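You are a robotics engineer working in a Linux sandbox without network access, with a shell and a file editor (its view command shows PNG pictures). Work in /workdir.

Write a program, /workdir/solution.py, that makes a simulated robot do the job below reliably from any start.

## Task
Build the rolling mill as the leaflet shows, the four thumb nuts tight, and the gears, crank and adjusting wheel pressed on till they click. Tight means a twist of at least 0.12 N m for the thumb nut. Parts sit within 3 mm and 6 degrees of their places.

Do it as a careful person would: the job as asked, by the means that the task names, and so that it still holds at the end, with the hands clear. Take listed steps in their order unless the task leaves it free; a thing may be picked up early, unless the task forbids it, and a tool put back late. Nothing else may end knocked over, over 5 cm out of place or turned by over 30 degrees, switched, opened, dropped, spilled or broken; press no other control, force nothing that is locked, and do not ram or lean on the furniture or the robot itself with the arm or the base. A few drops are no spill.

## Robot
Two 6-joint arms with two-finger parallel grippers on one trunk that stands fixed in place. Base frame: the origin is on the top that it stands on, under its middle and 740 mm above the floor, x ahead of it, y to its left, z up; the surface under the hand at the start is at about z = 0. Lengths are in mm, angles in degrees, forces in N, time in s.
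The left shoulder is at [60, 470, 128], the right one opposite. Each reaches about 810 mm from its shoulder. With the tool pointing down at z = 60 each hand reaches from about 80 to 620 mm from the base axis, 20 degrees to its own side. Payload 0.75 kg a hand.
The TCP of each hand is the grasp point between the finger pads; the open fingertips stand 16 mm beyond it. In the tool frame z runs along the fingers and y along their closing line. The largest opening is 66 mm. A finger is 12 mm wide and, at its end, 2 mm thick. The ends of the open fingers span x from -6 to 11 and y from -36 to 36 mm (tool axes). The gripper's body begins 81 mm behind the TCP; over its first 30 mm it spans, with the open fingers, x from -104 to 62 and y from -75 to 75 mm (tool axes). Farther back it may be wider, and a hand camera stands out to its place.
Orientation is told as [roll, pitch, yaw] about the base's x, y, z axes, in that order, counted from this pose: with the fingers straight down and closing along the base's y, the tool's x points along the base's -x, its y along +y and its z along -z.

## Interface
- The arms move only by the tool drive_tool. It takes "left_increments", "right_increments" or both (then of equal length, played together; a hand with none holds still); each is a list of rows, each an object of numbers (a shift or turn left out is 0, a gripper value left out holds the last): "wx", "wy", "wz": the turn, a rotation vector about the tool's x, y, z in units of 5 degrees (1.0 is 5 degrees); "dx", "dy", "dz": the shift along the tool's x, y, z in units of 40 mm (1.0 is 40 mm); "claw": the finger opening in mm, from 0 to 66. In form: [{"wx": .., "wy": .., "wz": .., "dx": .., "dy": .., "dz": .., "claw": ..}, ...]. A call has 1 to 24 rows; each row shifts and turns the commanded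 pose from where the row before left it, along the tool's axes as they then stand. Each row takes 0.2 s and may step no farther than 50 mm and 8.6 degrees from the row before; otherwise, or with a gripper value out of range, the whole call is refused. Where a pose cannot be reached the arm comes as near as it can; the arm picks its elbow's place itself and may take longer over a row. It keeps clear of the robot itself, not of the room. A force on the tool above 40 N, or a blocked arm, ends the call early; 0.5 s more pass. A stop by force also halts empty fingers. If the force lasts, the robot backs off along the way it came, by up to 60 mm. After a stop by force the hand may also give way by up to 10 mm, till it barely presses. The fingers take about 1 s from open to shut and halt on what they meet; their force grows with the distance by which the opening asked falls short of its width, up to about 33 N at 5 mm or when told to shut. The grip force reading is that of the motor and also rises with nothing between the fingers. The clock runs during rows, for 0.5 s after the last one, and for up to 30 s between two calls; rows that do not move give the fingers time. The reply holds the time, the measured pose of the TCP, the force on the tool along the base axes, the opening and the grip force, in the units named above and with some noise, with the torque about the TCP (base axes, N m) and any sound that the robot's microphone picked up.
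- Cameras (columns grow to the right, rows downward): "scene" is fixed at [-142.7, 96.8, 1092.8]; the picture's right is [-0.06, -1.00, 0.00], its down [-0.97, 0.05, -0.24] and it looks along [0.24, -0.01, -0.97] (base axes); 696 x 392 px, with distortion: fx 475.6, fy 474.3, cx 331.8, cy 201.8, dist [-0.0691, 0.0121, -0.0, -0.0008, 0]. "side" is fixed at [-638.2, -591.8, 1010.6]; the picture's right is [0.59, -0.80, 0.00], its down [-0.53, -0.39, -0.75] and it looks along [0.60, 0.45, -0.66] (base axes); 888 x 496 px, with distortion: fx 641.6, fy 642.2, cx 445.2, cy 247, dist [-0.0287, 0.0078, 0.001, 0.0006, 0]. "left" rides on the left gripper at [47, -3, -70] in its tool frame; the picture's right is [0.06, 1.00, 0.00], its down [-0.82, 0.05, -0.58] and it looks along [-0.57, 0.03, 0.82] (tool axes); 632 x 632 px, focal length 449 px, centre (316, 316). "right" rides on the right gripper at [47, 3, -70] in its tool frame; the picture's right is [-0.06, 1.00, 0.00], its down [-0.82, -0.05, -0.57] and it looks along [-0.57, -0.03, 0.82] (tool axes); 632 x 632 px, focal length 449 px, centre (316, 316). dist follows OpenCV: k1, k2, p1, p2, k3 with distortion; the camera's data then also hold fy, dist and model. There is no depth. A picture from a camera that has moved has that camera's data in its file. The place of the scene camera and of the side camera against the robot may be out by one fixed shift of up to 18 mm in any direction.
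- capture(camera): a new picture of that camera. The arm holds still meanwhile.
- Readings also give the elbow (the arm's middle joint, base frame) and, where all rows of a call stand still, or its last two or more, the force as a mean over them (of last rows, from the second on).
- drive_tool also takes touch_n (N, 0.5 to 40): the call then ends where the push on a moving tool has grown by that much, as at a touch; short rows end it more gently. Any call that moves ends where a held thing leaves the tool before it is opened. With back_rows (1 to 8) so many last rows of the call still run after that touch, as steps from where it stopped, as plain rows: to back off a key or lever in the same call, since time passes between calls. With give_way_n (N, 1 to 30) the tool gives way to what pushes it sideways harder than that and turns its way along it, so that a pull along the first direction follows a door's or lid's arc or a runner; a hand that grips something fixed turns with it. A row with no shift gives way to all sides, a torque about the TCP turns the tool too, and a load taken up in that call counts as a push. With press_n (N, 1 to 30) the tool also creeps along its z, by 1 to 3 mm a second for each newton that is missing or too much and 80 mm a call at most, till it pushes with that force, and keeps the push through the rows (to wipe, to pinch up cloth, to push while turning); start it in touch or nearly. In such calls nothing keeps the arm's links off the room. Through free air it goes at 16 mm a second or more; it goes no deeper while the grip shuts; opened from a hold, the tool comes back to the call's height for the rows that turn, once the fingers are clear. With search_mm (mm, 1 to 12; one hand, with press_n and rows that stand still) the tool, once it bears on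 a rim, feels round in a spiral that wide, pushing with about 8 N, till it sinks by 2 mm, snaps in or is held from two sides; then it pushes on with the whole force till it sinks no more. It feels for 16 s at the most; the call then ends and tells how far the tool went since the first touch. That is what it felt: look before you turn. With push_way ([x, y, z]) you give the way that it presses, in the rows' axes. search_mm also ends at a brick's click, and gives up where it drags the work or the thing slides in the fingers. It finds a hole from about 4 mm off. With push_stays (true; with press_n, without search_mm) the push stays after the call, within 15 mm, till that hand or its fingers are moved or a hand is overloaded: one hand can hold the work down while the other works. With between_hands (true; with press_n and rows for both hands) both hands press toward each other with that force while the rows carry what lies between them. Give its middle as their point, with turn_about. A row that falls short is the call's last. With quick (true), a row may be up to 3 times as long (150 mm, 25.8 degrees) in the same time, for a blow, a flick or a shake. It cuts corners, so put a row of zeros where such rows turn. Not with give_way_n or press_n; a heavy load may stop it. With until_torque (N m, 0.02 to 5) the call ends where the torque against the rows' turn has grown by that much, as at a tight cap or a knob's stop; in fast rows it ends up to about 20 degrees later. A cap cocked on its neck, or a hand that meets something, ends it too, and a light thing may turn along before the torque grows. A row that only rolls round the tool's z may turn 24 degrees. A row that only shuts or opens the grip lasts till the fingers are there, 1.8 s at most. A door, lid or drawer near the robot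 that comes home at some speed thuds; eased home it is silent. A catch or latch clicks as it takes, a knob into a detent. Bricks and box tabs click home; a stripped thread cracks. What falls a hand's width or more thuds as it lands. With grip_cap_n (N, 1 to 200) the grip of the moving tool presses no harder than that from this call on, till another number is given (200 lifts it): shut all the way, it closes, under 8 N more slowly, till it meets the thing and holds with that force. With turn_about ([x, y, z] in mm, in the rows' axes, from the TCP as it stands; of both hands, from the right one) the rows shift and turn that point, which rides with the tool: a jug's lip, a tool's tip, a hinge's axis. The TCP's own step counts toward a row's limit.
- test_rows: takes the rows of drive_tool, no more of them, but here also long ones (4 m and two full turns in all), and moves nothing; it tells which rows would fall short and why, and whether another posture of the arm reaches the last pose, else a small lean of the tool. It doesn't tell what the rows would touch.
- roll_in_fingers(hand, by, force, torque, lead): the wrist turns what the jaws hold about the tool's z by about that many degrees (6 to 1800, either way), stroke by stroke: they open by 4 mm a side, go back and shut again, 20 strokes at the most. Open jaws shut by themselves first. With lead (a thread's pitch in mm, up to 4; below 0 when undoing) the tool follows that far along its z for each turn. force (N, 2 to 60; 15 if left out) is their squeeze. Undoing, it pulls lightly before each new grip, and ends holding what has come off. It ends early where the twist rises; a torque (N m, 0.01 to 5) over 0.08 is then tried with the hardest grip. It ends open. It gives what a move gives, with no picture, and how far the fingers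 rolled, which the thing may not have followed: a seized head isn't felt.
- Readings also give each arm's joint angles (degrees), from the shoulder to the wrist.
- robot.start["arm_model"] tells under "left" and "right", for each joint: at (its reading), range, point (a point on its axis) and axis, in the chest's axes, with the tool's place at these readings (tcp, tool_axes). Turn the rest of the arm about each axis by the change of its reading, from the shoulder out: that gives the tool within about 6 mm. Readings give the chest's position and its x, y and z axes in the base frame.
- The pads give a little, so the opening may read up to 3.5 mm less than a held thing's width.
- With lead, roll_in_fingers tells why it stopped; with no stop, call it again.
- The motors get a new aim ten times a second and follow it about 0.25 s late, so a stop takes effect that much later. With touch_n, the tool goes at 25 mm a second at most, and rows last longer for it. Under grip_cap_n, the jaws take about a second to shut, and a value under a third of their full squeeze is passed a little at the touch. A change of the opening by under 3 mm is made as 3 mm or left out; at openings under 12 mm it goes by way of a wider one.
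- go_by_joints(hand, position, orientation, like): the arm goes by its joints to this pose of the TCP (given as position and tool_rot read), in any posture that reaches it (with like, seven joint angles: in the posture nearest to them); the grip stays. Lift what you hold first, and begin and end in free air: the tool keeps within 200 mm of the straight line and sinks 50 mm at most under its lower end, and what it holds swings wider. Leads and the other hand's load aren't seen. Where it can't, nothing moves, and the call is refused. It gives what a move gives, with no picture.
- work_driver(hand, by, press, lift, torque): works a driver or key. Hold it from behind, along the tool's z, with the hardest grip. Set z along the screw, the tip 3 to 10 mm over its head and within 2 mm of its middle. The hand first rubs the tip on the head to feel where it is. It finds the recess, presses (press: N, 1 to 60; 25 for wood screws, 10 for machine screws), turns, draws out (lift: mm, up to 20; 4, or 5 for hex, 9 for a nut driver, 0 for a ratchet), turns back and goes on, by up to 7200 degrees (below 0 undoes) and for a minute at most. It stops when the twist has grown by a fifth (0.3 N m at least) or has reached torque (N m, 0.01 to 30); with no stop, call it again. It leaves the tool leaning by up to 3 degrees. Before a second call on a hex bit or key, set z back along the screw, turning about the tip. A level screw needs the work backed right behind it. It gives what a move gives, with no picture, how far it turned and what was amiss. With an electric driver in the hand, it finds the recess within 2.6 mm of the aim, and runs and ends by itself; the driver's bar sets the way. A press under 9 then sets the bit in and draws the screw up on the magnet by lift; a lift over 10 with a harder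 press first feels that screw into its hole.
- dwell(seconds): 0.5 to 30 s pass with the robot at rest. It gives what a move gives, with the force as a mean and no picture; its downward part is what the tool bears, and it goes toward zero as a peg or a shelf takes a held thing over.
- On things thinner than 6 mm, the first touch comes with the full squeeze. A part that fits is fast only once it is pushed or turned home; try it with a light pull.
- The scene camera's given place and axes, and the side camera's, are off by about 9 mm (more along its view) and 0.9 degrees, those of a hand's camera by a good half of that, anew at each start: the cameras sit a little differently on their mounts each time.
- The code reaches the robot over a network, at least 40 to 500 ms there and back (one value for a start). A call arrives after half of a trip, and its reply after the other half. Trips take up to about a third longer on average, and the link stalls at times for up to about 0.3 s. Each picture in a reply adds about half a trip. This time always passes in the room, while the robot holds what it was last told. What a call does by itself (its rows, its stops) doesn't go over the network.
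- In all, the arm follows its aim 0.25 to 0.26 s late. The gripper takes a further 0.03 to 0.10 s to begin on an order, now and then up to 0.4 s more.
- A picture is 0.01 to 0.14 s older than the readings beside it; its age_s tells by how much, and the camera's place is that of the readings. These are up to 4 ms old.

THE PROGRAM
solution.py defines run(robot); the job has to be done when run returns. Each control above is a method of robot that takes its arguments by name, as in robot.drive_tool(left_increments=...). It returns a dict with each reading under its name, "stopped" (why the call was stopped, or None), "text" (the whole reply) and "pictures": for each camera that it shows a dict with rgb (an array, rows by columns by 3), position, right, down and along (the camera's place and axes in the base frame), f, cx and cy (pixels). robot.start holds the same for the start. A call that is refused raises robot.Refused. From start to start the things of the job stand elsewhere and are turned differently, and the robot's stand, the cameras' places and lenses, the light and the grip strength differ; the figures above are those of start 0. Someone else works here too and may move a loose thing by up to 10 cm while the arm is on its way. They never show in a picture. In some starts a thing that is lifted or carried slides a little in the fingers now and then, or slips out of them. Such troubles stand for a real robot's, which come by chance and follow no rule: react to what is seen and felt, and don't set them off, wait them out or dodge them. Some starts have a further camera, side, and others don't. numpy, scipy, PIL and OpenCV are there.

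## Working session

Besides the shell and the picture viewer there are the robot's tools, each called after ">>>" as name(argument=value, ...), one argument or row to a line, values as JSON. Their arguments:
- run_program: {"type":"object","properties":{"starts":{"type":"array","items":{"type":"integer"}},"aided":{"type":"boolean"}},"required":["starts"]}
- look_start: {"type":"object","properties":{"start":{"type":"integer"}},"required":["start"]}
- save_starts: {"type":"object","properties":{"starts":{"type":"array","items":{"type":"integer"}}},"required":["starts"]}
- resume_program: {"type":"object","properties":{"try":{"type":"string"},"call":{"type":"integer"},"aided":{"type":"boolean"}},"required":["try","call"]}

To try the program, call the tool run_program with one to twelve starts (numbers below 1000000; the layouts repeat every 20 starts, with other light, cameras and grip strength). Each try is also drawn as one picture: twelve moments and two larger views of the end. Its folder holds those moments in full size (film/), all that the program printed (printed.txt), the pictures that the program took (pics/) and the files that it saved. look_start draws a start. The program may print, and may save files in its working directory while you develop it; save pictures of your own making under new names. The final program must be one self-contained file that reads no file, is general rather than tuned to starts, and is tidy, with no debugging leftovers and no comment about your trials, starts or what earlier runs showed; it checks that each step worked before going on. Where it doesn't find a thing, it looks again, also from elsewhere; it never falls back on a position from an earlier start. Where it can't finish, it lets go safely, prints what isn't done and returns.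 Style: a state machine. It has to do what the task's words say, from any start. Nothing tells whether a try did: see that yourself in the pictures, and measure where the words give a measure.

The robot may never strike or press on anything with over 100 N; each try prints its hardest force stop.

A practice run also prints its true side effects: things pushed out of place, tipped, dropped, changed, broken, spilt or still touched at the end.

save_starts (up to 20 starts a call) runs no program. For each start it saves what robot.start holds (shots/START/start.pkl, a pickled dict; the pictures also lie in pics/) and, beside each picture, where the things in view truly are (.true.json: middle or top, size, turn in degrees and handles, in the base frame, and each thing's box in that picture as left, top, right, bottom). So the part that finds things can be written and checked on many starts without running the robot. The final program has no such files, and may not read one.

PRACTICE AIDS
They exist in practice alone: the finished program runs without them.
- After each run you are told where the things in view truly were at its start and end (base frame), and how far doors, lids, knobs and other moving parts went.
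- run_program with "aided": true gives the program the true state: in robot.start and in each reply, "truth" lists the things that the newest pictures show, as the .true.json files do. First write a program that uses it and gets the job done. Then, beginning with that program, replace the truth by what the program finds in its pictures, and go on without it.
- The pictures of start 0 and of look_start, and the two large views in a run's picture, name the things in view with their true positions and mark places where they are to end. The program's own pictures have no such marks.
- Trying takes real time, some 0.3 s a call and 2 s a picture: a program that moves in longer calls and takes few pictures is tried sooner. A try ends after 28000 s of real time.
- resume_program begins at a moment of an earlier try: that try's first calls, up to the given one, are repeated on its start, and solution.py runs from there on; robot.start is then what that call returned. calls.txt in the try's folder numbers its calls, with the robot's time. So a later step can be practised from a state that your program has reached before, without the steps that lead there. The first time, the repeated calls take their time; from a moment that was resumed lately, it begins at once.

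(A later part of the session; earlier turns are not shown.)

```bash
cd /workdir; awk '/== insert gear/{c++} c>=1' runs/030_start74/log.txt | grep -v "sight . \(plain\|groov\|yoke\|spacer\|bottom\|pressure\|thumb\|crank\|adj\)" | grep -v "travel\|creep\|== reach\|== carry\|== grasp\|== align" | cut -c1-150 | awk '/SETBACK press/{g=NR} {a[NR]=$0} END{for(i=g-32;i<g+16;i++)print a[i]}'; echo; grep -h "== release \(gear\|crank\|adj\)" -B1 runs/030_start*/log.txt | grep "bear" | cut -c16-90
```

```text
[1135 4409]    sight r gear True 0.55 1045 [ 0.33 -0.67  2.22 -0.32 -0.66  0.  ] 
[1139 4416]    sight r gear True 0.53 1389 [-0.02 -0.03 -0.   -0.04 -0.03  0.  ] alt 0.53
[1139 4416]    sight r frame True 0.57  209 [-0.04 -0.09 -0.11  0.06  0.08 -0.24] alt 0.70
[1139 4416]    sight r gear True 0.53 1187 [-0.21  0.14  0.58 -0.1  -0.04  0.  ] 
[1145 4426]    sight r gear True 0.55 1391 [ 0.02  0.03 -0.    0.15 -0.09 -0.01] alt 0.55
[1145 4426]    sight r frame True 0.59  260 [-0.42 -0.14  0.31  0.04  0.01 -0.04] alt 0.68
[1145 4427]    sight r gear True 0.54 1079 [ 0.22  0.11  0.2  -0.03 -0.05  0.  ] 
[1148 4433]    sight r gear True 0.58 1388 [-0.06 -0.06 -0.09 -0.19  0.22 -0.  ] alt 0.58
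[1148 4433]    sight r frame True 0.66  232 [ 0.06 -0.24  0.62  0.06  0.01 -0.01] alt 0.72
[1148 4433]    sight r gear True 0.56 1118 [ 0.29  0.03  0.35 -0.14 -0.02  0.  ] 
[1152 4441] == insert gear inhand [-1.29 -0.1  -0.1   0.06 -0.26  0.02] off seat [ 0.56  0.06 14.64  0.25  0.07 -0.18]
[1153 4443]      feed lag [-2.1 -0.8  0.9 -0.1  0.1  0.2] dq [ 0.2  0.2  0.   0.1  0.1 -0. ] F [-1.3, -3.5, -1.1]
[1154 4450]      feed lag [-2.1 -0.9  1.8 -0.   0.1  0.4] dq [ 0.3  0.4 -0.1  0.3  0.1  0.1] F [-1.7, -5.8, -0.4]
[1155 4460]      feed lag [-0.8 -0.7  1.6 -0.  -0.3  0.6] dq [ 0.2  0.3 -0.1  0.4  0.   0.3] F [-2.9, -5.4, -1.9]
[1156 4469]      feed lag [-0.9 -0.7  1.9 -0.  -0.3  0.6] dq [ 0.3  0.3 -0.1  0.5  0.   0.3] F [-2.8, -5.4, -1.7]
[1157 4476]      feed lag [-0.4 -0.2  2.1 -0.2 -0.2  0.5] dq [ 0.4  0.2 -0.1  0.4  0.3  0.4] F [-3.4, -5.4, -1.7]
[1158 4480]    sight r gear True 0.58 1385 [-0.03 -0.03 -0.    0.01  0.21 -0.  ] alt 0.58
[1158 4480]    sight r gear True 0.52 1188 [ 0.16  0.19  0.34  0.07 -0.18  0.01] 
[1158 4480] == shift_grip gear inhand [-1.28 -0.06 -0.12  0.2  -0.39  0.08]
[1159 4494]    bear 0 F [-0.6 -0.3 -2.8] [-0.42 -0.65 -0.05 -0.29  0.01  0.49]
[1160 4498]    grip 40 -> 40.2 0.0 
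[1162 4503]    grip 23.6 -> 23.1 0.0 
[1163 4505]      feed lag [-1.  -5.5  1.3 -0.7 -1.   1. ] dq [ 0.2  0.9  0.1  1.5  0.5 -0.2] F [-1.1, -4.1, 0.1]
[1164 4506]      feed lag [-4.5 -5.4 -0.1 -0.6 -0.1  1. ] dq [ 0.   0.9  0.1  0.5  0.2 -0. ] F [-2.7, -3.0, 0.1]
[1164 4506] == press gear inhand [-3.62 -0.09  6.16  0.2  -0.39  0.08] off seat [-4.5  -5.41  0.69 -0.56 -0.14  1.04]
[1165 4512]    bear 2 F [-2.  -5.7  2.2] [-6.22 -6.73 -1.35 -0.77  0.21  1.03]
[1166 4521]    bear 4 F [  1.  -10.2   2.9] [-7.7  -6.76 -2.13 -0.76  0.49  1.07]
[1167 4531]    bear 6 F [  1.9 -14.9   4.5] [-9.5  -7.85 -3.19 -1.04  0.78  1.05]
[1168 4539]    bear 8 F [  2.5 -20.1   6.8] [-11.41 -10.14  -4.41  -1.53   0.98   1.08]
[1169 4547]    bear 10 F [  4.  -26.3   8.2] [-11.83 -10.81  -5.23  -1.72   1.07   0.95]
[1170 4555]   <drive_tool> heard: snap
[1170 4555]    bear 0 F [-2.  -1.4 -1.1] [-13.31 -15.21  -9.39  -2.58   0.53   1.48]
[1170 4555] SETBACK press gear Setback('the gear does not click')
[1170 4555] == recover gear inhand [-3.62 -0.09  6.16  0.2  -0.39  0.08]
[1171 4555]    grip 33.1 -> 33.2 0.1 
[1172 4556] == search gear inhand [-3.62 -0.09  6.16  0.2  -0.39  0.08]
[1177 4568]    sight r frame True 0.62  827 [ 3.39  1.87 -0.25  0.06 -0.29 -0.35] 
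[1177 4568]    sight r gear False 0.27  104 [-0.29  0.87  2.18 -0.05 -0.05  0.08] 
[1181 4582]    sight r frame True 0.77  650 [-0.19  0.71 -0.16  0.23  0.05 -0.15] 
[1184 4591]    sight l frame True 0.74  419 [ 2.17  0.38  0.62  0.03 -0.24 -0.21] 
[1186 4597]    sight l frame True 0.76 1259 [-0.62  1.34 -0.74  0.26  0.07 -0.03] 
[1191 4609]    sight r frame True 0.73  117 [-0.1  -0.38 -0.2   0.   -0.02  0.06] 
[1194 4617] == choose gear  off seat [-47.41 -99.56 373.75  99.71  35.77 -66.29]
[1194 4617] SETBACK choose gear Setback('there is no gear within reach')
[1194 4617] == recover gear 
[1195 4619] == search gear 
[1199 4625]    sight r frame True 0.71  841 [ 1.24  0.46 -0.23  0.06 -0.22 -0.1 ] 
[1199 4626]    sight r gear False 0.22  112 [-0.21  0.65  1.69 -0.01 -0.06  0.06] 

bear 8 F [  3.1 -16.9  -0.5] [ 1.53  1.4  -0.64  0.49  0.17 -0.42]
bear 6 F [  0.9 -20.3   2.8] [-0.97 -1.92 -0.47 -0.32  0.21 -0.34]
bear 4 F [  0.2 -14.5   4. ] [ 0.17 -0.22  1.71 -0.15  0.35 -0.27]
bear 12 F [-0.2  5.9 20.6] [ 0.6  -0.68  0.13  0.18 -0.11  0.45]
bear 8 F [ -7.9 -19.1   3.2] [ 0.74 -1.31 -0.52 -0.29 -0.11  0.2 ]
bear 8 F [-10.1 -22.1   2.6] [-3.75  1.79 -1.85  0.59  0.76 -0.28]
bear 2 F [ -5.5 -12.2   4.6] [-0.55  0.21  2.86  0.15  0.32  0.  ]
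bear 14 F [ 0.6  5.9 20.6] [ 1.4   0.35 -0.35  0.9   0.31 -0.07]
bear 10 F [ -4.7 -23.9   1.6] [-3.21 -1.38 -2.3  -0.02  0.47  0.08]
bear 10 F [ -5.9 -26.2   1.6] [-1.9   0.6  -2.75  0.67  0.29 -0.61]
bear 8 F [ -3.7 -12.6  -1. ] [-1.03 -0.26  0.91 -0.09  0.35 -0.17]
bear 16 F [ 1.   3.3 20.8] [-0.94  0.23  0.01  0.09  0.5   0.16]
bear 8 F [  4.1 -18.7  -0.8] [ 2.82  1.24  1.24  0.32  0.01 -0.22]
bear 8 F [  3.5 -16.8   0.2] [-0.41  2.07 -1.19  0.33  0.08 -0.01]
bear 8 F [  4.2 -16.9   0.9] [-0.35 -0.07  1.71  0.06  0.24 -0.38]
bear 14 F [ 1.5  2.  20.1] [ 0.01 -1.31  0.09 -0.54  0.26 -0.48]
bear 6 F [ -3.5 -18.7   3.3] [-0.41  1.48 -0.23  0.18  0.19  0.06]
bear 10 F [ -1.7 -14.8  -5. ] [ 2.8  -1.83  0.09  0.16 -1.29 -0.74]
bear 6 F [ -3.6 -15.1   3.4] [-0.48  0.35  0.96  0.16  0.18 -0.52]
bear 12 F [ 2.2  5.6 21.7] [ 0.91  0.57  0.16 -0.23  0.03 -0.43]
bear 4 F [ -6.4 -14.1   4.4] [-1.54 -0.09 -0.64 -0.2   0.59  0.41]
bear 8 F [ -8.8 -21.7   3. ] [-0.52 -0.63 -0.95 -0.46  0.19  0.1 ]
bear 2 F [-1.9 -6.7  2.1] [-1.01 -0.69  1.61  0.02 -0.07 -0.16]
bear 14 F [ 1.2  3.  20.7] [ 1.59  0.11 -0.04  0.17 -0.11 -0.17]
bear 8 F [  4.2 -20.2   1.5] [-2.82  2.39 -2.    0.18  0.68 -0.11]
bear 8 F [ -1.1 -22.9   1.3] [-2.31  0.49 -1.23  0.02  0.32  0.15]
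bear 8 F [ -1.2 -25.    1.7] [ 1.83 -1.74 -1.13 -0.53 -0.12 -0.57]
bear 2 F [  0.3 -11.8   3.2] [-1.01 -0.54  1.74 -0.19  0.17 -0.42]
bear 14 F [ 1.7  7.  20.9] [ 0.7  -0.41  0.43 -0.41  0.32 -0.08]
bear 8 F [ -7.4 -19.8   3.1] [-4.87 -2.21 -1.32 -0.73  0.94  0.23]
bear 8 F [ -7.2 -18.6   0. ] [-0.18 -1.13 -1.29 -0.17  0.07  0.39]
bear 2 F [-2.2 -7.1  1.7] [-0.43 -1.25  1.52 -0.42  0.02  0.41]
bear 16 F [-0.2  3.4 20.5] [ 0.16 -1.16 -0.44  0.4   0.31 -0.16]
```

```bash
cd /workdir; grep "== insert bottom\|== insert pressure\|SETBACK" -A1 runs/030_start64/log.txt | grep -v "^--\|recover" | cut -c1-175 | head -60
```

```text
[  59  410] == insert bottom bearing inhand [ 0.98  2.14  2.96 -0.29  0.23 -0.43] off seat [ 0.11  0.26 95.93 -0.01  0.14 -0.07]
[  60  411]      feed lag [ 0.4  0.5  1.8  0.1  0.  -0.1] dq [-0.   0.1  0.1 -0.1 -0.2  0. ] F [0.8, -3.2, -2.2]
[  73  443] SETBACK insert bottom bearing Setback('the bottom bearing is held up on its way in')
[  85  473] == insert bottom bearing inhand [ 1.06  2.05  2.71 -0.24  0.18 -0.49] off seat [ 0.26  0.17 96.01 -0.11 -0.07  0.01]
[  86  475]      feed lag [ 0.3  0.2  0.6 -0.1 -0.2  0. ] dq [-0.1 -0.1  0.3  0.1 -0.4 -0.1] F [-1.9, 1.4, 1.1]
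[  98  507] SETBACK insert bottom bearing Setback('the bottom bearing is held up on its way in')
[ 110  542] == insert bottom bearing inhand [ 1.08  1.99  2.57 -0.23  0.21 -0.48] off seat [-0.01  0.43 99.43 -0.02  0.23 -0.22]
[ 111  543]      feed lag [-0.6  0.7  2.3 -0.   0.3 -0.2] dq [-0.1  0.1  0.2  0.1 -0.   0.1] F [0.2, -2.7, 0.3]
[ 124  576] SETBACK insert bottom bearing Setback('the bottom bearing is held up on its way in')
[ 160  668] == insert bottom bearing inhand [ 0.38  1.87  2.27 -0.09  0.37 -0.29] off seat [-0.11 -0.07 94.82  0.07 -0.29 -0.13]
[ 161  669]      feed lag [-0.1  1.3 -1.8  0.  -0.1 -0.1] dq [-0.1 -0.1 -0.1 -0.   0.2 -0.1] F [0.2, -7.3, -0.1]
[ 174  694] SETBACK insert bottom bearing Setback('the bottom bearing is held up on its way in')
[ 203  766] == insert bottom bearing inhand [ 0.43  1.85  2.15 -0.05  0.41 -0.33] off seat [ 0.21 -0.42 96.11  0.01 -0.06  0.19]
[ 204  768]      feed lag [ 0.1 -0.5  2.   0.  -0.1  0.2] dq [ 0.1 -0.   0.4 -0.  -0.5 -0.1] F [0.2, 0.1, -0.3]
[ 216  798] SETBACK insert bottom bearing Setback('the bottom bearing is held up on its way in')
[ 237  849] == insert bottom bearing inhand [ 0.45  1.83  2.08 -0.01  0.41 -0.33] off seat [-0.46 -0.4  97.46 -0.19  0.1  -0.13]
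[ 238  850]      feed lag [-0.1  0.   2.4 -0.1  0.  -0. ] dq [-0.  -0.   0.5  0.1 -0.5 -0. ] F [0.6, 0.1, 0.7]
[ 249  881] SETBACK insert bottom bearing Setback('the bottom bearing is held up on its way in')
[ 284  973] == insert bottom bearing inhand [ 1.37  1.73  4.3  -0.32 -1.99 -0.34] off seat [ 0.15 -0.   96.91  0.04  0.34 -0.03]
[ 285  975]      feed lag [ 1.2  0.   2.5 -0.1  0.1 -0. ] dq [-0.1  0.4 -0.2  0.1 -0.1 -0. ] F [-0.6, 1.7, -1.5]
[ 327 1084] == insert bottom bearing inhand [ 0.44  1.44  1.76 -0.32 -0.07  0.12] off seat [ 0.73 -0.79 95.36  0.07  0.13  0.2 ]
[ 328 1086]      feed lag [ 0.3 -0.4  0.5  0.1  0.1  0.2] dq [-0.1 -0.2  0.3  0.1 -0.3 -0.3] F [0.0, -2.2, 0.4]
[ 339 1117] SETBACK insert bottom bearing Setback('the bottom bearing is held up on its way in')
[ 351 1150] == insert bottom bearing inhand [ 0.53  1.37  1.75 -0.3  -0.03  0.05] off seat [ 0.27  0.81 95.15  0.13  0.29  0.16]
[ 352 1152]      feed lag [-0.1 -0.  -0.7  0.1  0.3  0.1] dq [-0.1 -0.2  0.2  0.1 -0.3 -0.2] F [1.6, -2.2, 0.6]
[ 364 1181] SETBACK insert bottom bearing Setback('the bottom bearing is held up on its way in')
[ 376 1214] == insert bottom bearing inhand [ 0.52  1.32  1.7  -0.26 -0.07 -0.1 ] off seat [-0.54  0.39 94.55 -0.01  0.18  0.07]
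[ 377 1216]      feed lag [-0.1  0.5 -0.3 -0.   0.1  0.2] dq [ 0.1 -0.  -0.  -0.  -0.  -0.1] F [0.2, -1.8, 0.0]
[ 589 1724] == insert pressure block inhand [-0.08  1.04  0.01  0.06 -0.25 -0.48] off seat [ 0.19  0.34 46.21 -0.07  0.19  0.04]
[ 590 1727]      feed lag [-0.   0.5  0.5 -0.1  0.2 -0.4] dq [-0.1  0.2 -0.2  0.1  0.2  0.3] F [1.7, -5.6, -1.1]
[ 600 1769] SETBACK insert pressure block Setback('the pressure block is held up on its way in')
[ 613 1821] == insert pressure block inhand [-0.03  0.97  0.14  0.36 -0.16 -0.38] off seat [ 0.12  0.68 44.04  0.03 -0.05  0.16]
[ 614 1822]      feed lag [-0.3 -1.4  0.  -0.3 -0.  -0.4] dq [-0.   0.1 -0.1 -0.3  0.1  0.3] F [2.7, -7.6, 0.7]
[ 625 1864] SETBACK insert pressure block Setback('the pressure block is held up on its way in')
[ 638 1913] == insert pressure block inhand [ 0.03  0.94 -0.    0.06 -0.19 -0.48] off seat [ 0.44  0.8  39.35  0.01 -0.45 -0.22]
[ 639 1916]      feed lag [-0.2  0.7 -1.9 -0.1 -0.2 -0.2] dq [-0.1 -0.3  0.2  0.  -0.1  0.1] F [0.5, -8.2, -0.2]
[ 649 1960] SETBACK insert pressure block Setback('the pressure block is held up on its way in')
[ 704 2071] == insert pressure block inhand [ 1.26  0.88 -0.16  0.37  0.08 -0.37] off seat [ 0.27 -0.08 43.19 -0.02 -0.06  0.14]
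[ 705 2073]      feed lag [-0.4 -0.   0.6 -0.  -0.2  0.2] dq [-0.   0.3 -0.3 -0.   0.2 -0.2] F [1.4, -6.4, -0.9]
[ 715 2100] SETBACK insert pressure block Setback('the pressure block is held up on its way in')
[ 728 2135] == insert pressure block inhand [ 1.28  0.81 -0.22  0.04  0.07 -0.42] off seat [-0.25  0.99 45.37  0.15  0.29 -0.17]
[ 729 2136]      feed lag [ 0.9  0.4 -1.3 -0.1 -0.4  0. ] dq [-0.1 -0.2  0.1  0.  -0.3 -0.1] F [-0.1, 1.5, 0.8]
[ 774 2245] == insert pressure block inhand [ 0.28  0.77 -0.47  0.08 -0.07 -0.48] off seat [ 0.46 -0.02 43.32 -0.04 -0.25  0.03]
[ 775 2246]      feed lag [0.  0.2 0.7 0.1 0.  0.1] dq [-0.1 -0.   0.2  0.1 -0.2 -0.2] F [0.7, 1.0, -0.2]
[ 783 2277] SETBACK insert pressure block Setback('the pressure block is held up on its way in')
[ 794 2311] == insert pressure block inhand [ 0.28  0.76 -0.47  0.03 -0.07 -0.47] off seat [-0.41 -0.15 41.31  0.11  0.14 -0.15]
[ 795 2313]      feed lag [ 0.1 -0.1  0.   0.1 -0.1 -0.2] dq [-0.1  0.   0.   0.1  0.   0.1] F [0.5, -4.0, -0.5]
```

```bash
cd /workdir; awk '/== reach bottom/{c++} c>=1' runs/030_start64/log.txt | cut -c1-170 | head -52; for s in 60 61 63 68 69 72 74 77 64 66 75 78; do echo -n "$s: "; grep "== insert \(bottom\|spacer\|pressure\|yoke\)" runs/030_start$s/log.txt | head -7| sed 's/.*inhand \[\([^]]*\)\].*/\1/' | awk '{printf "%s ", $2}'; echo; done
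```

```text
[  37  348] == reach bottom bearing 
[  38  361]    travel l [108.75 280.51  81.8 ] off [-3.43 -0.42 -0.74  0.17 -0.77  0.12] q [ 73. -24. 144.   2.  64.  74.]
[  39  364]    sight l bottom bearing True 0.80 1076 [ 1.37  3.74 -0.99 -0.13  0.2   0.39] alt 0.80
[  41  366]    creep l 1 off [-0.  -0.1  0.3  0.  -0.1 -0.3]
[  42  367]    sight l bottom bearing True 0.78 1117 [ 1.22 -0.1  -0.95 -0.04  0.1   0.02] alt 0.78
[  46  372]    creep l 4 off [-0.1 -0.5 -2.3  0.1 -0.  -0. ]
[  46  372] == grasp bottom bearing 
[  47  376]    grip 0 -> 17.8 33.1 
[  49  381]    sight l bottom bearing True 0.70  944 [-2.4  -0.8  -3.16  0.09  0.31  0.32] alt 0.65
[  49  381] == carry bottom bearing inhand [ 0.84  2.17  3.02 -0.31 -0.09 -0.34]
[  51  394]    travel l [152.66 -17.49 197.01] off [ 4.91 -0.26 -0.16  0.04  0.34 -0.31] q [ 77.  29.  56.   2. 100. -85.]
[  51  394] == align bottom bearing inhand [ 0.84  2.17  3.02 -0.31 -0.09 -0.34]
[  52  396]    sight l bottom bearing True 0.64  946 [-0.07 -0.11 -0.01 -0.26 -0.02  0.09] alt 0.64
[  52  396]    sight l frame True 0.64 1664 [ 1.11 -2.71  0.2  -0.12 -0.1   0.08] alt 0.64
[  55  402]    creep l 3 off [-0.4  0.3 -3.2 -0.  -0.4  0.2]
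[  56  403]    sight l bottom bearing True 0.65  946 [-0.03 -0.02 -0.01 -0.06  0.02 -0.  ] alt 0.66
[  56  404]    sight l frame True 0.67 1489 [ 0.69 -0.75 -0.02 -0.02 -0.03  0.05] alt 0.67
[  59  410]    creep l 3 off [ 0.1  0.3 -0.5 -0.   0.1 -0.1]
[  59  410] == insert bottom bearing inhand [ 0.98  2.14  2.96 -0.29  0.23 -0.43] off seat [ 0.11  0.26 95.93 -0.01  0.14 -0.07]
[  60  411]      feed lag [ 0.4  0.5  1.8  0.1  0.  -0.1] dq [-0.   0.1  0.1 -0.1 -0.2  0. ] F [0.8, -3.2, -2.2]
[  61  413]      feed lag [ 0.3  0.6  3.1  0.1  0.1 -0.1] dq [-0.   0.2  0.3 -0.1 -0.3  0. ] F [0.9, -5.1, 0.5]
[  62  415]      feed lag [-0.2  1.7  3.2  0.3  0.3 -0.1] dq [-0.1  0.2  0.2 -0.3 -0.1  0.1] F [0.5, -5.1, -0.3]
[  63  417]      feed lag [-0.5  1.8  3.1  0.4  0.5 -0.2] dq [-0.1  0.4 -0.  -0.3  0.2  0.1] F [-0.2, -5.2, 0.9]
[  64  420]      feed lag [-1.1  2.2  4.6  0.3  0.8 -0.3] dq [-0.1  0.6 -0.  -0.2  0.4  0.2] F [0.0, -3.6, 1.5]
[  65  423]      feed lag [-1.2  2.5  0.8  0.3  0.4 -0.4] dq [-0.1  0.1  0.  -0.3  0.4  0.3] F [-0.9, 0.5, -0.8]
[  66  426]      feed lag [-1.4  2.3  3.2  0.3  0.3 -0.3] dq [-0.1  0.1  0.5 -0.3 -0.2  0.3] F [0.1, -3.0, 2.1]
[  67  429]      feed lag [-1.6  2.6  3.4  0.3  0.4 -0.4] dq [-0.1  0.1  0.5 -0.3 -0.1  0.3] F [0.1, -2.5, 1.6]
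[  68  432]      feed lag [-2.   2.6  3.8  0.3  0.6 -0.3] dq [-0.2  0.2  0.3 -0.2  0.1  0.2] F [-1.2, -3.8, 1.3]
[  69  434]      feed lag [-2.4  2.6  3.1  0.3  0.5 -0.3] dq [-0.2  0.1  0.5 -0.2 -0.   0.2] F [0.9, -3.4, 1.8]
[  70  436]      feed lag [-2.4  2.6  5.5  0.3  0.5 -0.3] dq [-0.2  0.2  0.8 -0.2 -0.4  0.2] F [-0.2, -1.8, 8.0]
[  71  438]      feed lag [-2.7  2.6  8.   0.3  0.7 -0.3] dq [-0.2  0.4  0.8 -0.2 -0.5  0.2] F [-0.3, -0.3, 11.4]
[  72  441]      feed lag [-3.   2.7 10.5  0.3  0.9 -0.3] dq [-0.2  0.7  0.9 -0.2 -0.6  0.2] F [-0.7, 0.8, 12.1]
[  73  443]    sight l bottom bearing True 0.50  443 [ 0.05 -0.01 -0.42 -0.34  0.04 -0.23] alt 0.50
[  73  443]    sight l frame True 0.52  592 [ 2.78 -1.62 -0.39 -0.49 -0.19 -0.46] alt 0.55
[  73  443] SETBACK insert bottom bearing Setback('the bottom bearing is held up on its way in')
[  73  443] == recover bottom bearing inhand [ 0.93  1.97  3.05 -0.32  0.58 -0.26]
[  74  451] == carry bottom bearing inhand [ 0.93  1.97  3.05 -0.32  0.58 -0.26]
[  76  455]    travel l [153.1  -18.16 196.92] off [-1.81 -0.45  3.58  0.37  0.04 -0.  ] q [ 77.  30.  54.   4. 101. -84.]
[  76  455] == align bottom bearing inhand [ 0.93  1.97  3.05 -0.32  0.58 -0.26]
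[  77  456]    sight l bottom bearing True 0.64  946 [-0.03  0.06  0.29  0.41 -0.1   0.22] alt 0.64
[  77  457]    sight l frame True 0.63 1589 [-0.72 -0.22 -0.07  0.25 -0.07  0.13] alt 0.64
[  80  463]    creep l 3 off [-0.1 -1.3  0.3  0.   0.2  0.3]
[  81  464]    sight l bottom bearing True 0.67  946 [-0.01 -0.04  0.06 -0.04  0.01  0.01] alt 0.67
[  81  465]    sight l frame True 0.65 1505 [ 0.27 -0.23  0.12 -0.02  0.02  0.14] alt 0.65
[  85  473]    creep l 4 off [ 0.3  0.2 -0.4 -0.1 -0.1  0. ]
[  85  473] == insert bottom bearing inhand [ 1.06  2.05  2.71 -0.24  0.18 -0.49] off seat [ 0.26  0.17 96.01 -0.11 -0.07  0.01]
[  86  475]      feed lag [ 0.3  0.2  0.6 -0.1 -0.2  0. ] dq [-0.1 -0.1  0.3  0.1 -0.4 -0.1] F [-1.9, 1.4, 1.1]
[  87  477]      feed lag [-0.5  1.2  0.8 -0.   0.  -0. ] dq [-0.1 -0.1  0.4  0.  -0.2 -0.1] F [-0.6, -2.1, 1.5]
[  88  479]      feed lag [-0.5  0.9 -0.6 -0.1 -0.1 -0.1] dq [-0.1 -0.2  0.3  0.1 -0.1 -0.1] F [-0.2, -2.4, -0.2]
[  89  482]      feed lag [-0.5  1.5 -1.7 -0.  -0.1 -0.2] dq [-0.2 -0.2  0.1  0.   0.1  0. ] F [0.4, -3.5, 0.3]
[  90  484]      feed lag [-0.8  1.5 -2.2 -0.1 -0.3 -0.3] dq [-0.2 -0.5  0.5  0.1 -0.2  0.1] F [-1.0, -1.1, 1.4]
[  91  488]      feed lag [-0.9  1.6 -2.6 -0.1 -0.2 -0.3] dq [-0.2 -0.5  0.3  0.1 -0.   0.1] F [-0.1, -1.2, 0.4]
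60: -0.03 0.05 -0.05 0.03 0.11 0.02 -0.05 
61: -0.03 -0.13 -0.07 -0.22 -0.2 -0.13 -0.17 
63: 0.04 0.02 -0.06 0.04 0.04 0.05 -0.06 
68: 0.1 0.05 0.01 0.01 0.03 -0.03 0.01 
69: -0.03 0.1 0.09 -0.07 0.03 0.21 -0.05 
72: -0.08 -0.1 -0.04 -0.12 -0.07 -0.2 -0.08 
74: 0.01 0.05 0.05 0. 0.11 0.03 0.02 
77: 0.28 0.17 0.2 0.15 0.18 0.02 0.02 
64: 2.14 2.05 1.99 1.87 1.85 1.83 1.73 
66: 0.07 
75: 0.01 -0.06 0.08 -0. -0.01 0.08 -0.16 
78: 0.1 0.03 0. 0.03 0.02 -0.1 -0.04 
```

```bash
cd /workdir; cat dev/offline.py; cat src/40_view.py src/20_shape.py; grep -n "sight l frame" runs/030_start64/log.txt | head -9 | cut -c1-120
```

```text
"""offline: load a saved state of a run.  from offline import *"""
import glob,pickle,base64,json,os
os.chdir('/tmp')
exec(''.join(open(f).read()+'\n\n' for f in sorted(glob.glob('/workdir/src/*.py'))))
exec(open('/workdir/dev/hooks.py').read())
class R: start=pickle.load(open('/workdir/shots/0/start.pkl','rb')); Refused=Exception
def state(f): return load_state(R,base64.b64encode(open(f,'rb').read()))[0]
def pic(f):
    d=json.load(open(f[:-4]+'.json')); d['rgb']=cv2.imread(f)[...,::-1].copy(); return d
def captures(run):
    """call number -> picture file, for the captures of a (resumed) run"""
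    calls=[int(l.split()[0]) for l in open(run+'/calls.txt') if 'capture' in l]
    pics=sorted(glob.glob(run+'/pics/*.png'),key=lambda f:int(os.path.basename(f).split('_')[0]))
    return dict(zip(calls[::-1],pics[::-1]))
def reading(h,p,like=None):
    pose=shift(*p['position']); pose[:3,:3]=Rotation.from_matrix(np.column_stack([p[w] for w in('right','down','along')])).as_matrix()
    return h.joints.nearest(pose@inverse(turn(Z,h.joints.sign*LENS_SKEW)@LENS),h.joints.read if like is None else like)
def merged(bench):
    s=Shape(1.7); 
    for t in bench.things:
        if t is bench.frame or (t.built_in and t.kind not in(NUT,GEAR)):
            T=inverse(bench.frame.pose)@t.pose; a=t.kind.shape.table.copy()
            a[:,:3]=apply(T,a[:,:3]); a[:,3:6]=a[:,3:6]@T[:3,:3].T; a[:,6:9]=a[:,6:9]@T[:3,:3].T; a[:,12]+=0 if not s.runs else s.runs[-1][:,12].max()+1
            s.runs.append(a)
    return s
# ---------------------------------------------------------------- fitting shapes to pictures

DRAWS = 1.3 * np.random.default_rng(0).standard_normal((1500, 6))


@dataclasses.dataclass
class Fit:
    """A shape's pose in one picture, how well its edges were met, and what they tell about it."""
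    pose: np.ndarray
    score: float = 0.0
    seen: float = 0.0
    information: np.ndarray = None
    pull: np.ndarray = None


class View:
    """One picture, the camera's pose, and the things known to stand in it."""

    def __init__(self, picture, pose):
        self.rgb = picture["rgb"]
        self.pose = pose
        self.focal = picture["f"]
        self.centre = np.array([picture["cx"], picture["cy"]]) - 0.5
        self.size = np.array(self.rgb.shape[1::-1])
        self.blind = np.zeros(self.rgb.shape[:2], np.uint8)
        self.standing = []
        image = cv2.GaussianBlur(np.sqrt(self.rgb.astype(np.float32) + 10), (0, 0), 0.7)
        self.slope = [cv2.Scharr(image, cv2.CV_32F, *way) for way in ((1, 0), (0, 1))]
        grain = np.percentile(np.sum(self.slope[0][::3, ::3] ** 2 + self.slope[1][::3, ::3] ** 2, axis=2), 40)
        self.slope = [s / (np.sqrt(grain) + 0.7) for s in self.slope]

    def pixels(self, points):
        """Pixels of points given in the camera's axes."""
        return points[..., :2] / np.maximum(points[..., 2:], 5.0) * self.focal + self.centre

    def project(self, points):
        return self.pixels(apply(inverse(self.pose), points))

    def shows(self, pixels, border=3):
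        inside = np.all((pixels > border) & (pixels < self.size - 1 - border), axis=-1)
        at = np.where(inside[..., None], pixels + 0.5, 0).astype(int)
        return inside & (self.blind[at[..., 1], at[..., 0]] == 0)

    def visible(self, shape, pose):
        """The edge points of a shape that this picture shows: points, directions, rows of its table."""
        eye = inverse(pose) @ self.pose[:, 3]
        points, along, facing = shape.outline(eye[:3])
        rows = np.flatnonzero(facing & self.shows(self.project(apply(pose, points))))
        mouths = points + np.abs(shape.table[:, 13:14]) * Z
        rows = rows[~shape.hides(mouths[rows], eye[:3])]
        for other, other_pose in self.standing:
            back = inverse(other_pose)
            rows = rows[~other.hides(apply(back @ pose, mouths[rows]), (back @ self.pose)[:3, 3])]
        return points[rows], along[rows], rows

    def linearise(self, pose, points, along):
        """Pixels of edge points, the edges' normals there, and how a twist of the pose moves them."""
        local = inverse(self.pose) @ pose
        placed = apply(local, points)
        pixels = self.pixels(placed)
        run = self.pixels(placed + 0.1 * along @ local[:3, :3].T) - pixels
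        normals = unit(run[:, ::-1] * [1, -1])
        depth = np.maximum(placed[:, 2:], 5.0)
        outward = -np.sum(normals * (pixels - self.centre), axis=1, keepdims=True)
        rate = np.hstack([normals * self.focal, outward]) / depth @ local[:3, :3]
        return pixels, normals, np.hstack([rate, np.radians(np.cross(points, rate))]), np.linalg.norm(run, axis=1) * 10

    def edges(self, pixels, normals, bright, reach):
        """Along each normal: the offsets at which the picture has an edge of that direction, and its clarity."""
        offsets = np.arange(-np.ceil(reach) - 1, np.ceil(reach) + 1.5, 0.5)
        line = pixels[:, None] + offsets[None, :, None] * normals[:, None]
        tangent = (normals[:, ::-1] * [1, -1])[:, None]
        gx, gy = (sum(cv2.remap(s, (line + k * tangent).astype(np.float32), None, cv2.INTER_LINEAR,
                                borderMode=cv2.BORDER_REPLICATE) for k in (-1.2, 0, 1.2)) / 3 for s in self.slope)
        nx, ny = normals[:, 0, None, None], normals[:, 1, None, None]
        rise = gx * nx + gy * ny
        height = np.linalg.norm(rise, axis=2) * (rise.sum(axis=2) * bright[:, None] >= 0)
        skew = np.linalg.norm(gx * ny - gy * nx, axis=2)[:, 1:-1]
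        before, here, after = height[:, :-2], height[:, 1:-1], height[:, 2:]
        peak = (here >= before) & (here > after) & self.shows(line[:, 1:-1], 1)
        fine = 0.25 * (before - after) / np.minimum(before - 2 * here + after, -1e-6)
        clarity = np.maximum(here - 1.5 * skew, 0) ** 2
        return offsets[1:-1] + np.clip(fine, -0.5, 0.5), np.where(peak, clarity / (clarity + 4.0), 0)

    def match(self, pixels, normals, bright, blur):
        """The likeliest edge near each point: its offset, and the trust that it earns."""
        offsets, clarity = self.edges(pixels, normals, bright, 2.5 * blur)
        likely = clarity ** 2 * np.exp(-0.5 * (offsets / blur) ** 2)
        total = likely.sum(axis=1)
        return np.sum(likely * offsets, axis=1) / (total + 1e-9), total / (total + 0.15)

    def fit(self, shape, prior, doubt, start=None, blurs=(4, 3, 2, 1.5, 1, 1, 0.8)):
        """Draws a shape onto the picture's edges, held to `prior` with the covariance `doubt`."""
        pose = prior if start is None else start
        stiffness = np.linalg.inv(doubt)
        for step, blur in enumerate(blurs):
            if step % 2 == 0:
                points, along, rows = self.visible(shape, pose)
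                if len(rows) < 8:
                    return Fit(pose)
            pixels, normals, rates, stretch = self.linearise(pose, points, along)
            offsets, trust = self.match(pixels, normals, shape.table[rows, 13], blur)
            length = shape.table[rows, 11] * np.minimum(stretch * shape.spacing, 5.0)
            runs = shape.table[rows, 12].astype(int)
            weights = length * trust
            weights = weights / (15.0 + np.bincount(runs, weights)[runs]) / (0.4 * blur) ** 2
            information = rates.T @ (rates * weights[:, None])
            pull = rates.T @ (weights * offsets)
            twist = np.linalg.solve(information + stiffness, pull - stiffness @ to_twist(inverse(prior) @ pose))
            pose = pose @ from_twist(twist)
        return Fit(pose, np.sum(length * trust) / np.sum(length), np.sum(length), information, pull - information @ twist)

    def field(self):
        """The crisp edges' directions as doubled angles, blurred so that a rough pose already meets them."""
        gx, gy = self.slope
        xx, yy, xy = np.sum(gx * gx, axis=2), np.sum(gy * gy, axis=2), np.sum(gx * gy, axis=2)
        height = np.sqrt(xx + yy)
        crisp = np.maximum(height - 0.8 * cv2.GaussianBlur(height, (0, 0), 2.5), 0) ** 2 * (self.blind == 0)
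        field = np.dstack([xx - yy, 2 * xy]) * (crisp / (crisp + 2) / (xx + yy + 1))[..., None]
        return cv2.GaussianBlur(field.astype(np.float32), (0, 0), 1.6)

    def scan(self, shape, pose, twists):
        """Rough scores of a shape at many small twists off a pose."""
        points, along, rows = self.visible(shape, pose)
        if len(rows) < 20:
            return np.zeros(len(twists))
        points, along, rows = (values[::len(rows) // 120 + 1] for values in (points, along, rows))
        _, normals, _, stretch = self.linearise(pose, points, along)
        moved = points + twists[:, None, :3] + np.cross(np.radians(twists[:, None, 3:]), points)
        field = cv2.remap(self.field, self.project(apply(pose, moved)).astype(np.float32), None, cv2.INTER_LINEAR)
        nx, ny = normals.T
        weights = shape.table[rows, 11] * np.minimum(stretch * shape.spacing, 5.0)
        return (field[..., 0] * (nx * nx - ny * ny) + field[..., 1] * 2 * nx * ny) @ weights / weights.sum()

    def locate(self, shape, prior, doubt):
        """The best fit of a shape that is expected at `prior`, begun from several likely poses."""
        points, along, rows = self.visible(shape, prior)
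        if len(rows) < 20:
            return Fit(prior)
        rates = self.linearise(prior, points, along)[2]
        root = np.linalg.cholesky(doubt)
        twists, starts = DRAWS @ root.T, []
        scores = self.scan(shape, prior, twists) - 0.001 * np.sum(DRAWS ** 2, axis=1)
        for twist in twists[np.argsort(-scores)[:40]]:
            if len(starts) < 8 and all(np.std(rates @ (twist - other)) > 1.8 for other in starts):
                starts.append(twist)
        fits = [self.fit(shape, prior, doubt)]
        fits += [self.fit(shape, prior, doubt, prior @ from_twist(twist), (2.5, 2, 1.5, 1, 1, 0.8)) for twist in starts]
        strain = [np.sum(np.linalg.solve(root, to_twist(inverse(prior) @ fit.pose)) ** 2) for fit in fits]
        return fits[np.argmax([fit.score - 0.002 * cost for fit, cost in zip(fits, strain)])]

    def marked(self, shape, pose):
        """Whether the picture has a shape's holes and ticks, or its edges if it has none of those."""
        points, along, rows = self.visible(shape, pose)
        bright = shape.table[rows, 13]
        telling = (bright != 0) | ~shape.table[:, 13].any()
        if telling.sum() < 10:
            return False
        pixels, normals, _, _ = self.linearise(pose, points[telling], along[telling])
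        return self.match(pixels, normals, bright[telling], 1.5)[1].mean() > 0.2

    def bears_out(self, kind, fit):
        """Whether a fit is good enough, and of the right colour and markings, to be a part of this kind."""
        if kind in (PLAIN, GROOVED) and self.marked(GROOVES, fit.pose) != (kind is GROOVED):
            return False
        return (fit.score > kind.least and self.marked(kind.shape, fit.pose)
                and self.coloured(kind.colour, apply(fit.pose, kind.shape.core)))

    def tones(self):
        red, green, blue = np.moveaxis(cv2.blur(self.rgb.astype(np.float32), (3, 3)) + 2, 2, 0)
        brightness = np.maximum(red, green)
        return np.dstack([np.log(red / green), np.log(green / blue), brightness / np.median(brightness[self.blind == 0])])

    def coloured(self, colour, points):
        """Whether a set of points, or each of several sets, shows a colour on average."""
        pixels = self.project(points)
        shown = self.shows(pixels)[..., None]
        at = np.where(shown, pixels + 0.5, 0).astype(int)
        tone = np.sum(self.tones[at[..., 1], at[..., 0]] * shown, axis=-2) / (shown.sum(axis=-2) + 1e-9)
        red, yellow, brightness = np.moveaxis(tone, -1, 0)
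        values = np.stack([np.degrees(np.arctan2(yellow, red)), np.hypot(red, yellow), brightness], axis=-1)
        low, high = np.transpose(COLOURS[colour])
        return (shown.mean(axis=(-2, -1)) > 0.6) & np.all((values >= low) & (values < high), axis=-1)

    def search(self, kind, low, high, level, headings, most):
        """The likeliest poses of a kind of part that rests at `level` between the corners `low` and `high`."""
        side = 44
        grid = np.array([(x, y, 0) for x in range(1 - side // 2, side // 2, 2) for y in range(1 - side // 2, side // 2, 2)])
        found = []
        for x, y in itertools.product(*(np.arange(a + side / 2, b + side / 2, side) for a, b in zip(low, high))):
            if not self.shows(self.project(grid + [x, y, level])).any():
                continue
            for angle in headings:
                pose = shift(x, y, level + kind.rest) @ turn(Z, angle)
                steps = grid[self.coloured(kind.colour, grid[:, None] + apply(pose, kind.shape.core))]
                if len(steps):
                    scores = self.scan(kind.shape, pose, np.hstack([steps @ pose[:3, :3], 0 * steps]))
                    found.append((scores.max(), shift(*steps[scores.argmax()]) @ pose))
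        poses = []
        for score, pose in sorted(found, key=lambda entry: -entry[0]):
            if score > 0.05 and all(gap > 8 or angle > 20 for gap, angle in (apart(pose, other) for other in poses)):
                poses.append(pose)
                if len(poses) == most:
                    break
        return poses


# ---------------------------------------------------------------- shapes

class Shape:
    """A thing as the camera finds it: points along its edges, and solids that hide what lies behind."""

    def __init__(self, spacing=1.5):
        self.spacing = spacing
        self.runs = []
        self.boxes = []
        self.rods = []

    def count(self, length):
        return max(2, int(length / self.spacing))

    def add(self, points, along, outward=(0, 0, 0), radius=0.0, side=0, weight=1.0, bright=0):
        """`bright` is 1 where the edge's left, seen from outside, is the brighter side, and -1 for its right."""
        n = len(points)
        self.runs.append(np.column_stack([
            points, np.broadcast_to(along, (n, 3)), np.broadcast_to(outward, (n, 3)),
            np.tile([radius, side, weight, len(self.runs), bright], (n, 1))]))

    def line(self, a, b, **kind):
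        a, b = np.array(a, float), np.array(b, float)
        n = self.count(np.linalg.norm(b - a))
        self.add(a + np.outer((np.arange(n) + 0.5) / n, b - a), unit(b - a), **kind)

    def loop(self, corners, **kind):
        for a, b in zip(corners, corners[1:] + corners[:1]):
            self.line(a, b, **kind)

    def ring(self, axis, centre, radius, arc=(0, 360), **kind):
        u, v = np.eye(3)[(axis + 1) % 3], np.eye(3)[(axis + 2) % 3]
        pieces = max(1, round((arc[1] - arc[0]) / 90))
        ends = np.radians(np.linspace(*arc, pieces + 1))
        for first, last in zip(ends, ends[1:]):
            n = self.count(1.3 * radius * (last - first)) + 1
            angle = (first + (last - first) * (np.arange(n) + 0.5) / n)[:, None]
            self.add(centre + radius * (np.cos(angle) * u + np.sin(angle) * v),
                     np.cos(angle) * v - np.sin(angle) * u, **kind)

    def solid(self, low, high, inset=0.3):
        self.boxes.append((np.array(low, float) + inset, np.array(high, float) - inset))

    def box(self, low, high, rounding=0.0, foot=0.5, weight=1.0):
        """A block with its twelve edges; `foot` weighs those that it stands on."""
        self.solid(low, high, 0.3 + 0.35 * rounding)
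        core = np.array([np.add(low, rounding), np.subtract(high, rounding)])
        for axis, first, second in itertools.product(range(3), (0, 1), (0, 1)):
            ends, outward = core.copy(), np.zeros(3)
            for other, end in (((axis + 1) % 3, first), ((axis + 2) % 3, second)):
                ends[:, other] = core[end, other]
                outward[other] = 2 * end - 1
            share = foot if outward[2] < 0 else 1.0
            if share:
                self.line(*ends, outward=unit(outward), radius=rounding, weight=weight * share)

    def rod(self, axis, start, length, radius, rims=(1.0, 1.0), weight=1.0):
        """A cylinder with its two flanks and, as `rims` weighs them, its two rims."""
        start = np.array(start, float)
        end = start + length * np.eye(3)[axis]
        self.rods.append((axis, start, length, radius))
        for side in (-1, 1) if weight else ():
            self.line(start, end, radius=radius, side=side, weight=weight)
        for centre, share in zip((start, end), rims):
            if share:
                self.ring(axis, centre, radius, weight=share)

    def table(self):
        return np.vstack(self.runs)

    def core(self):
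        """A few points spread through the thing's body."""
        edges = self.table[::len(self.table) // 60, :3]
        points = np.vstack([edges.mean(axis=0) + share * (edges - edges.mean(axis=0)) for share in (0.8, 0.45)])
        points = points[self.distance(points) < 0]
        return points[::len(points) // 20]

    def outline(self, eye):
        """Where the edges lie as seen from `eye`: points, directions, and which of them face it."""
        points, along, outward = self.table[:, 0:3], self.table[:, 3:6], self.table[:, 6:9]
        radius, side = self.table[:, 9:10], self.table[:, 10:11]
        sight = eye - points
        sight -= along * np.sum(sight * along, axis=1, keepdims=True)
        sine = np.minimum(radius / np.maximum(np.linalg.norm(sight, axis=1, keepdims=True), 1e-6), 1)
        sight = unit(sight)
        across = np.cross(along, sight)
        lean = np.sum(across * outward, axis=1, keepdims=True)
        across = across * np.where(side, side, np.sign(lean)) * np.sqrt(1 - sine ** 2) + sight * sine
        grazed = (side != 0) | (np.abs(lean) > 0.707)
        facing = grazed[:, 0] | (np.sum(sight * outward, axis=1) >= 0)
        return points + radius * np.where(grazed, across, outward), along, facing

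    def hides(self, points, eye):
        """Which of the points this thing's solids keep from `eye`."""
        way = eye - points + 1e-7
        first = 0.5 / np.linalg.norm(way, axis=1)
        hidden = np.zeros(len(points), bool)
        for low, high in self.boxes:
            a, b = (low - points) / way, (high - points) / way
            hidden |= np.maximum(np.minimum(a, b).max(1), first) < np.minimum(np.maximum(a, b).min(1), 1)
        for axis, start, length, radius in self.rods:
            others = [(axis + 1) % 3, (axis + 2) % 3]
            offset, flat = (points - start)[:, others], way[:, others]
            square = np.sum(flat ** 2, axis=1)
            middle = -np.sum(offset * flat, axis=1) / square
            depth = middle ** 2 - (np.sum(offset ** 2, axis=1) - (radius - 0.25) ** 2) / square
            half = np.sqrt(np.maximum(depth, 0))
            a = (start[axis] + 0.25 - points[:, axis]) / way[:, axis]
            b = a + (length - 0.5) / way[:, axis]
            hidden |= (np.maximum.reduce([middle - half, np.minimum(a, b), first])
                       < np.minimum(np.minimum(middle + half, np.maximum(a, b)), 1))
        return hidden

    def distance(self, points):
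        """How far the points lie from this thing's solids."""
        gaps = [np.maximum(low - points, points - high) for low, high in self.boxes]
        for axis, start, length, radius in self.rods:
            offset = np.roll(points - start, -axis, axis=-1)
            gaps.append(np.stack([np.abs(offset[..., 0] - length / 2) - length / 2,
                                  np.hypot(offset[..., 1], offset[..., 2]) - radius], axis=-1))
        return np.min([np.linalg.norm(np.maximum(gap, 0), axis=-1) + np.minimum(gap.max(axis=-1), 0) for gap in gaps], axis=0)


36:[  26  242]    sight l frame True 0.69 2545 [ 5.73  0.37  3.76  0.29 -0.09  0.55] 
38:[  28  246]    sight l frame True 0.74 2325 [-0.12 -2.83  1.82  0.16 -0.58 -0.44] 
40:[  30  252]    sight l frame True 0.71 2556 [-5.2  -1.26  0.41 -0.71  0.16 -0.18] 
42:[  32  258]    sight l frame True 0.71 2638 [ 2.18 -4.9   0.04 -0.03 -0.54 -0.04] 
44:[  35  267]    sight l frame True 0.65 3139 [-3.07  0.43  0.12 -0.29 -0.01 -0.04] 
46:[  37  271]    sight l frame True 0.67  125 [-0.97  0.13 -0.81  0.04  0.17 -0.05] 
69:[  52  396]    sight l frame True 0.64 1664 [ 1.11 -2.71  0.2  -0.12 -0.1   0.08] alt 0.64
72:[  56  404]    sight l frame True 0.67 1489 [ 0.69 -0.75 -0.02 -0.02 -0.03  0.05] alt 0.67
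89:[  73  443]    sight l frame True 0.52  592 [ 2.78 -1.62 -0.39 -0.49 -0.19 -0.46] alt 0.55
```

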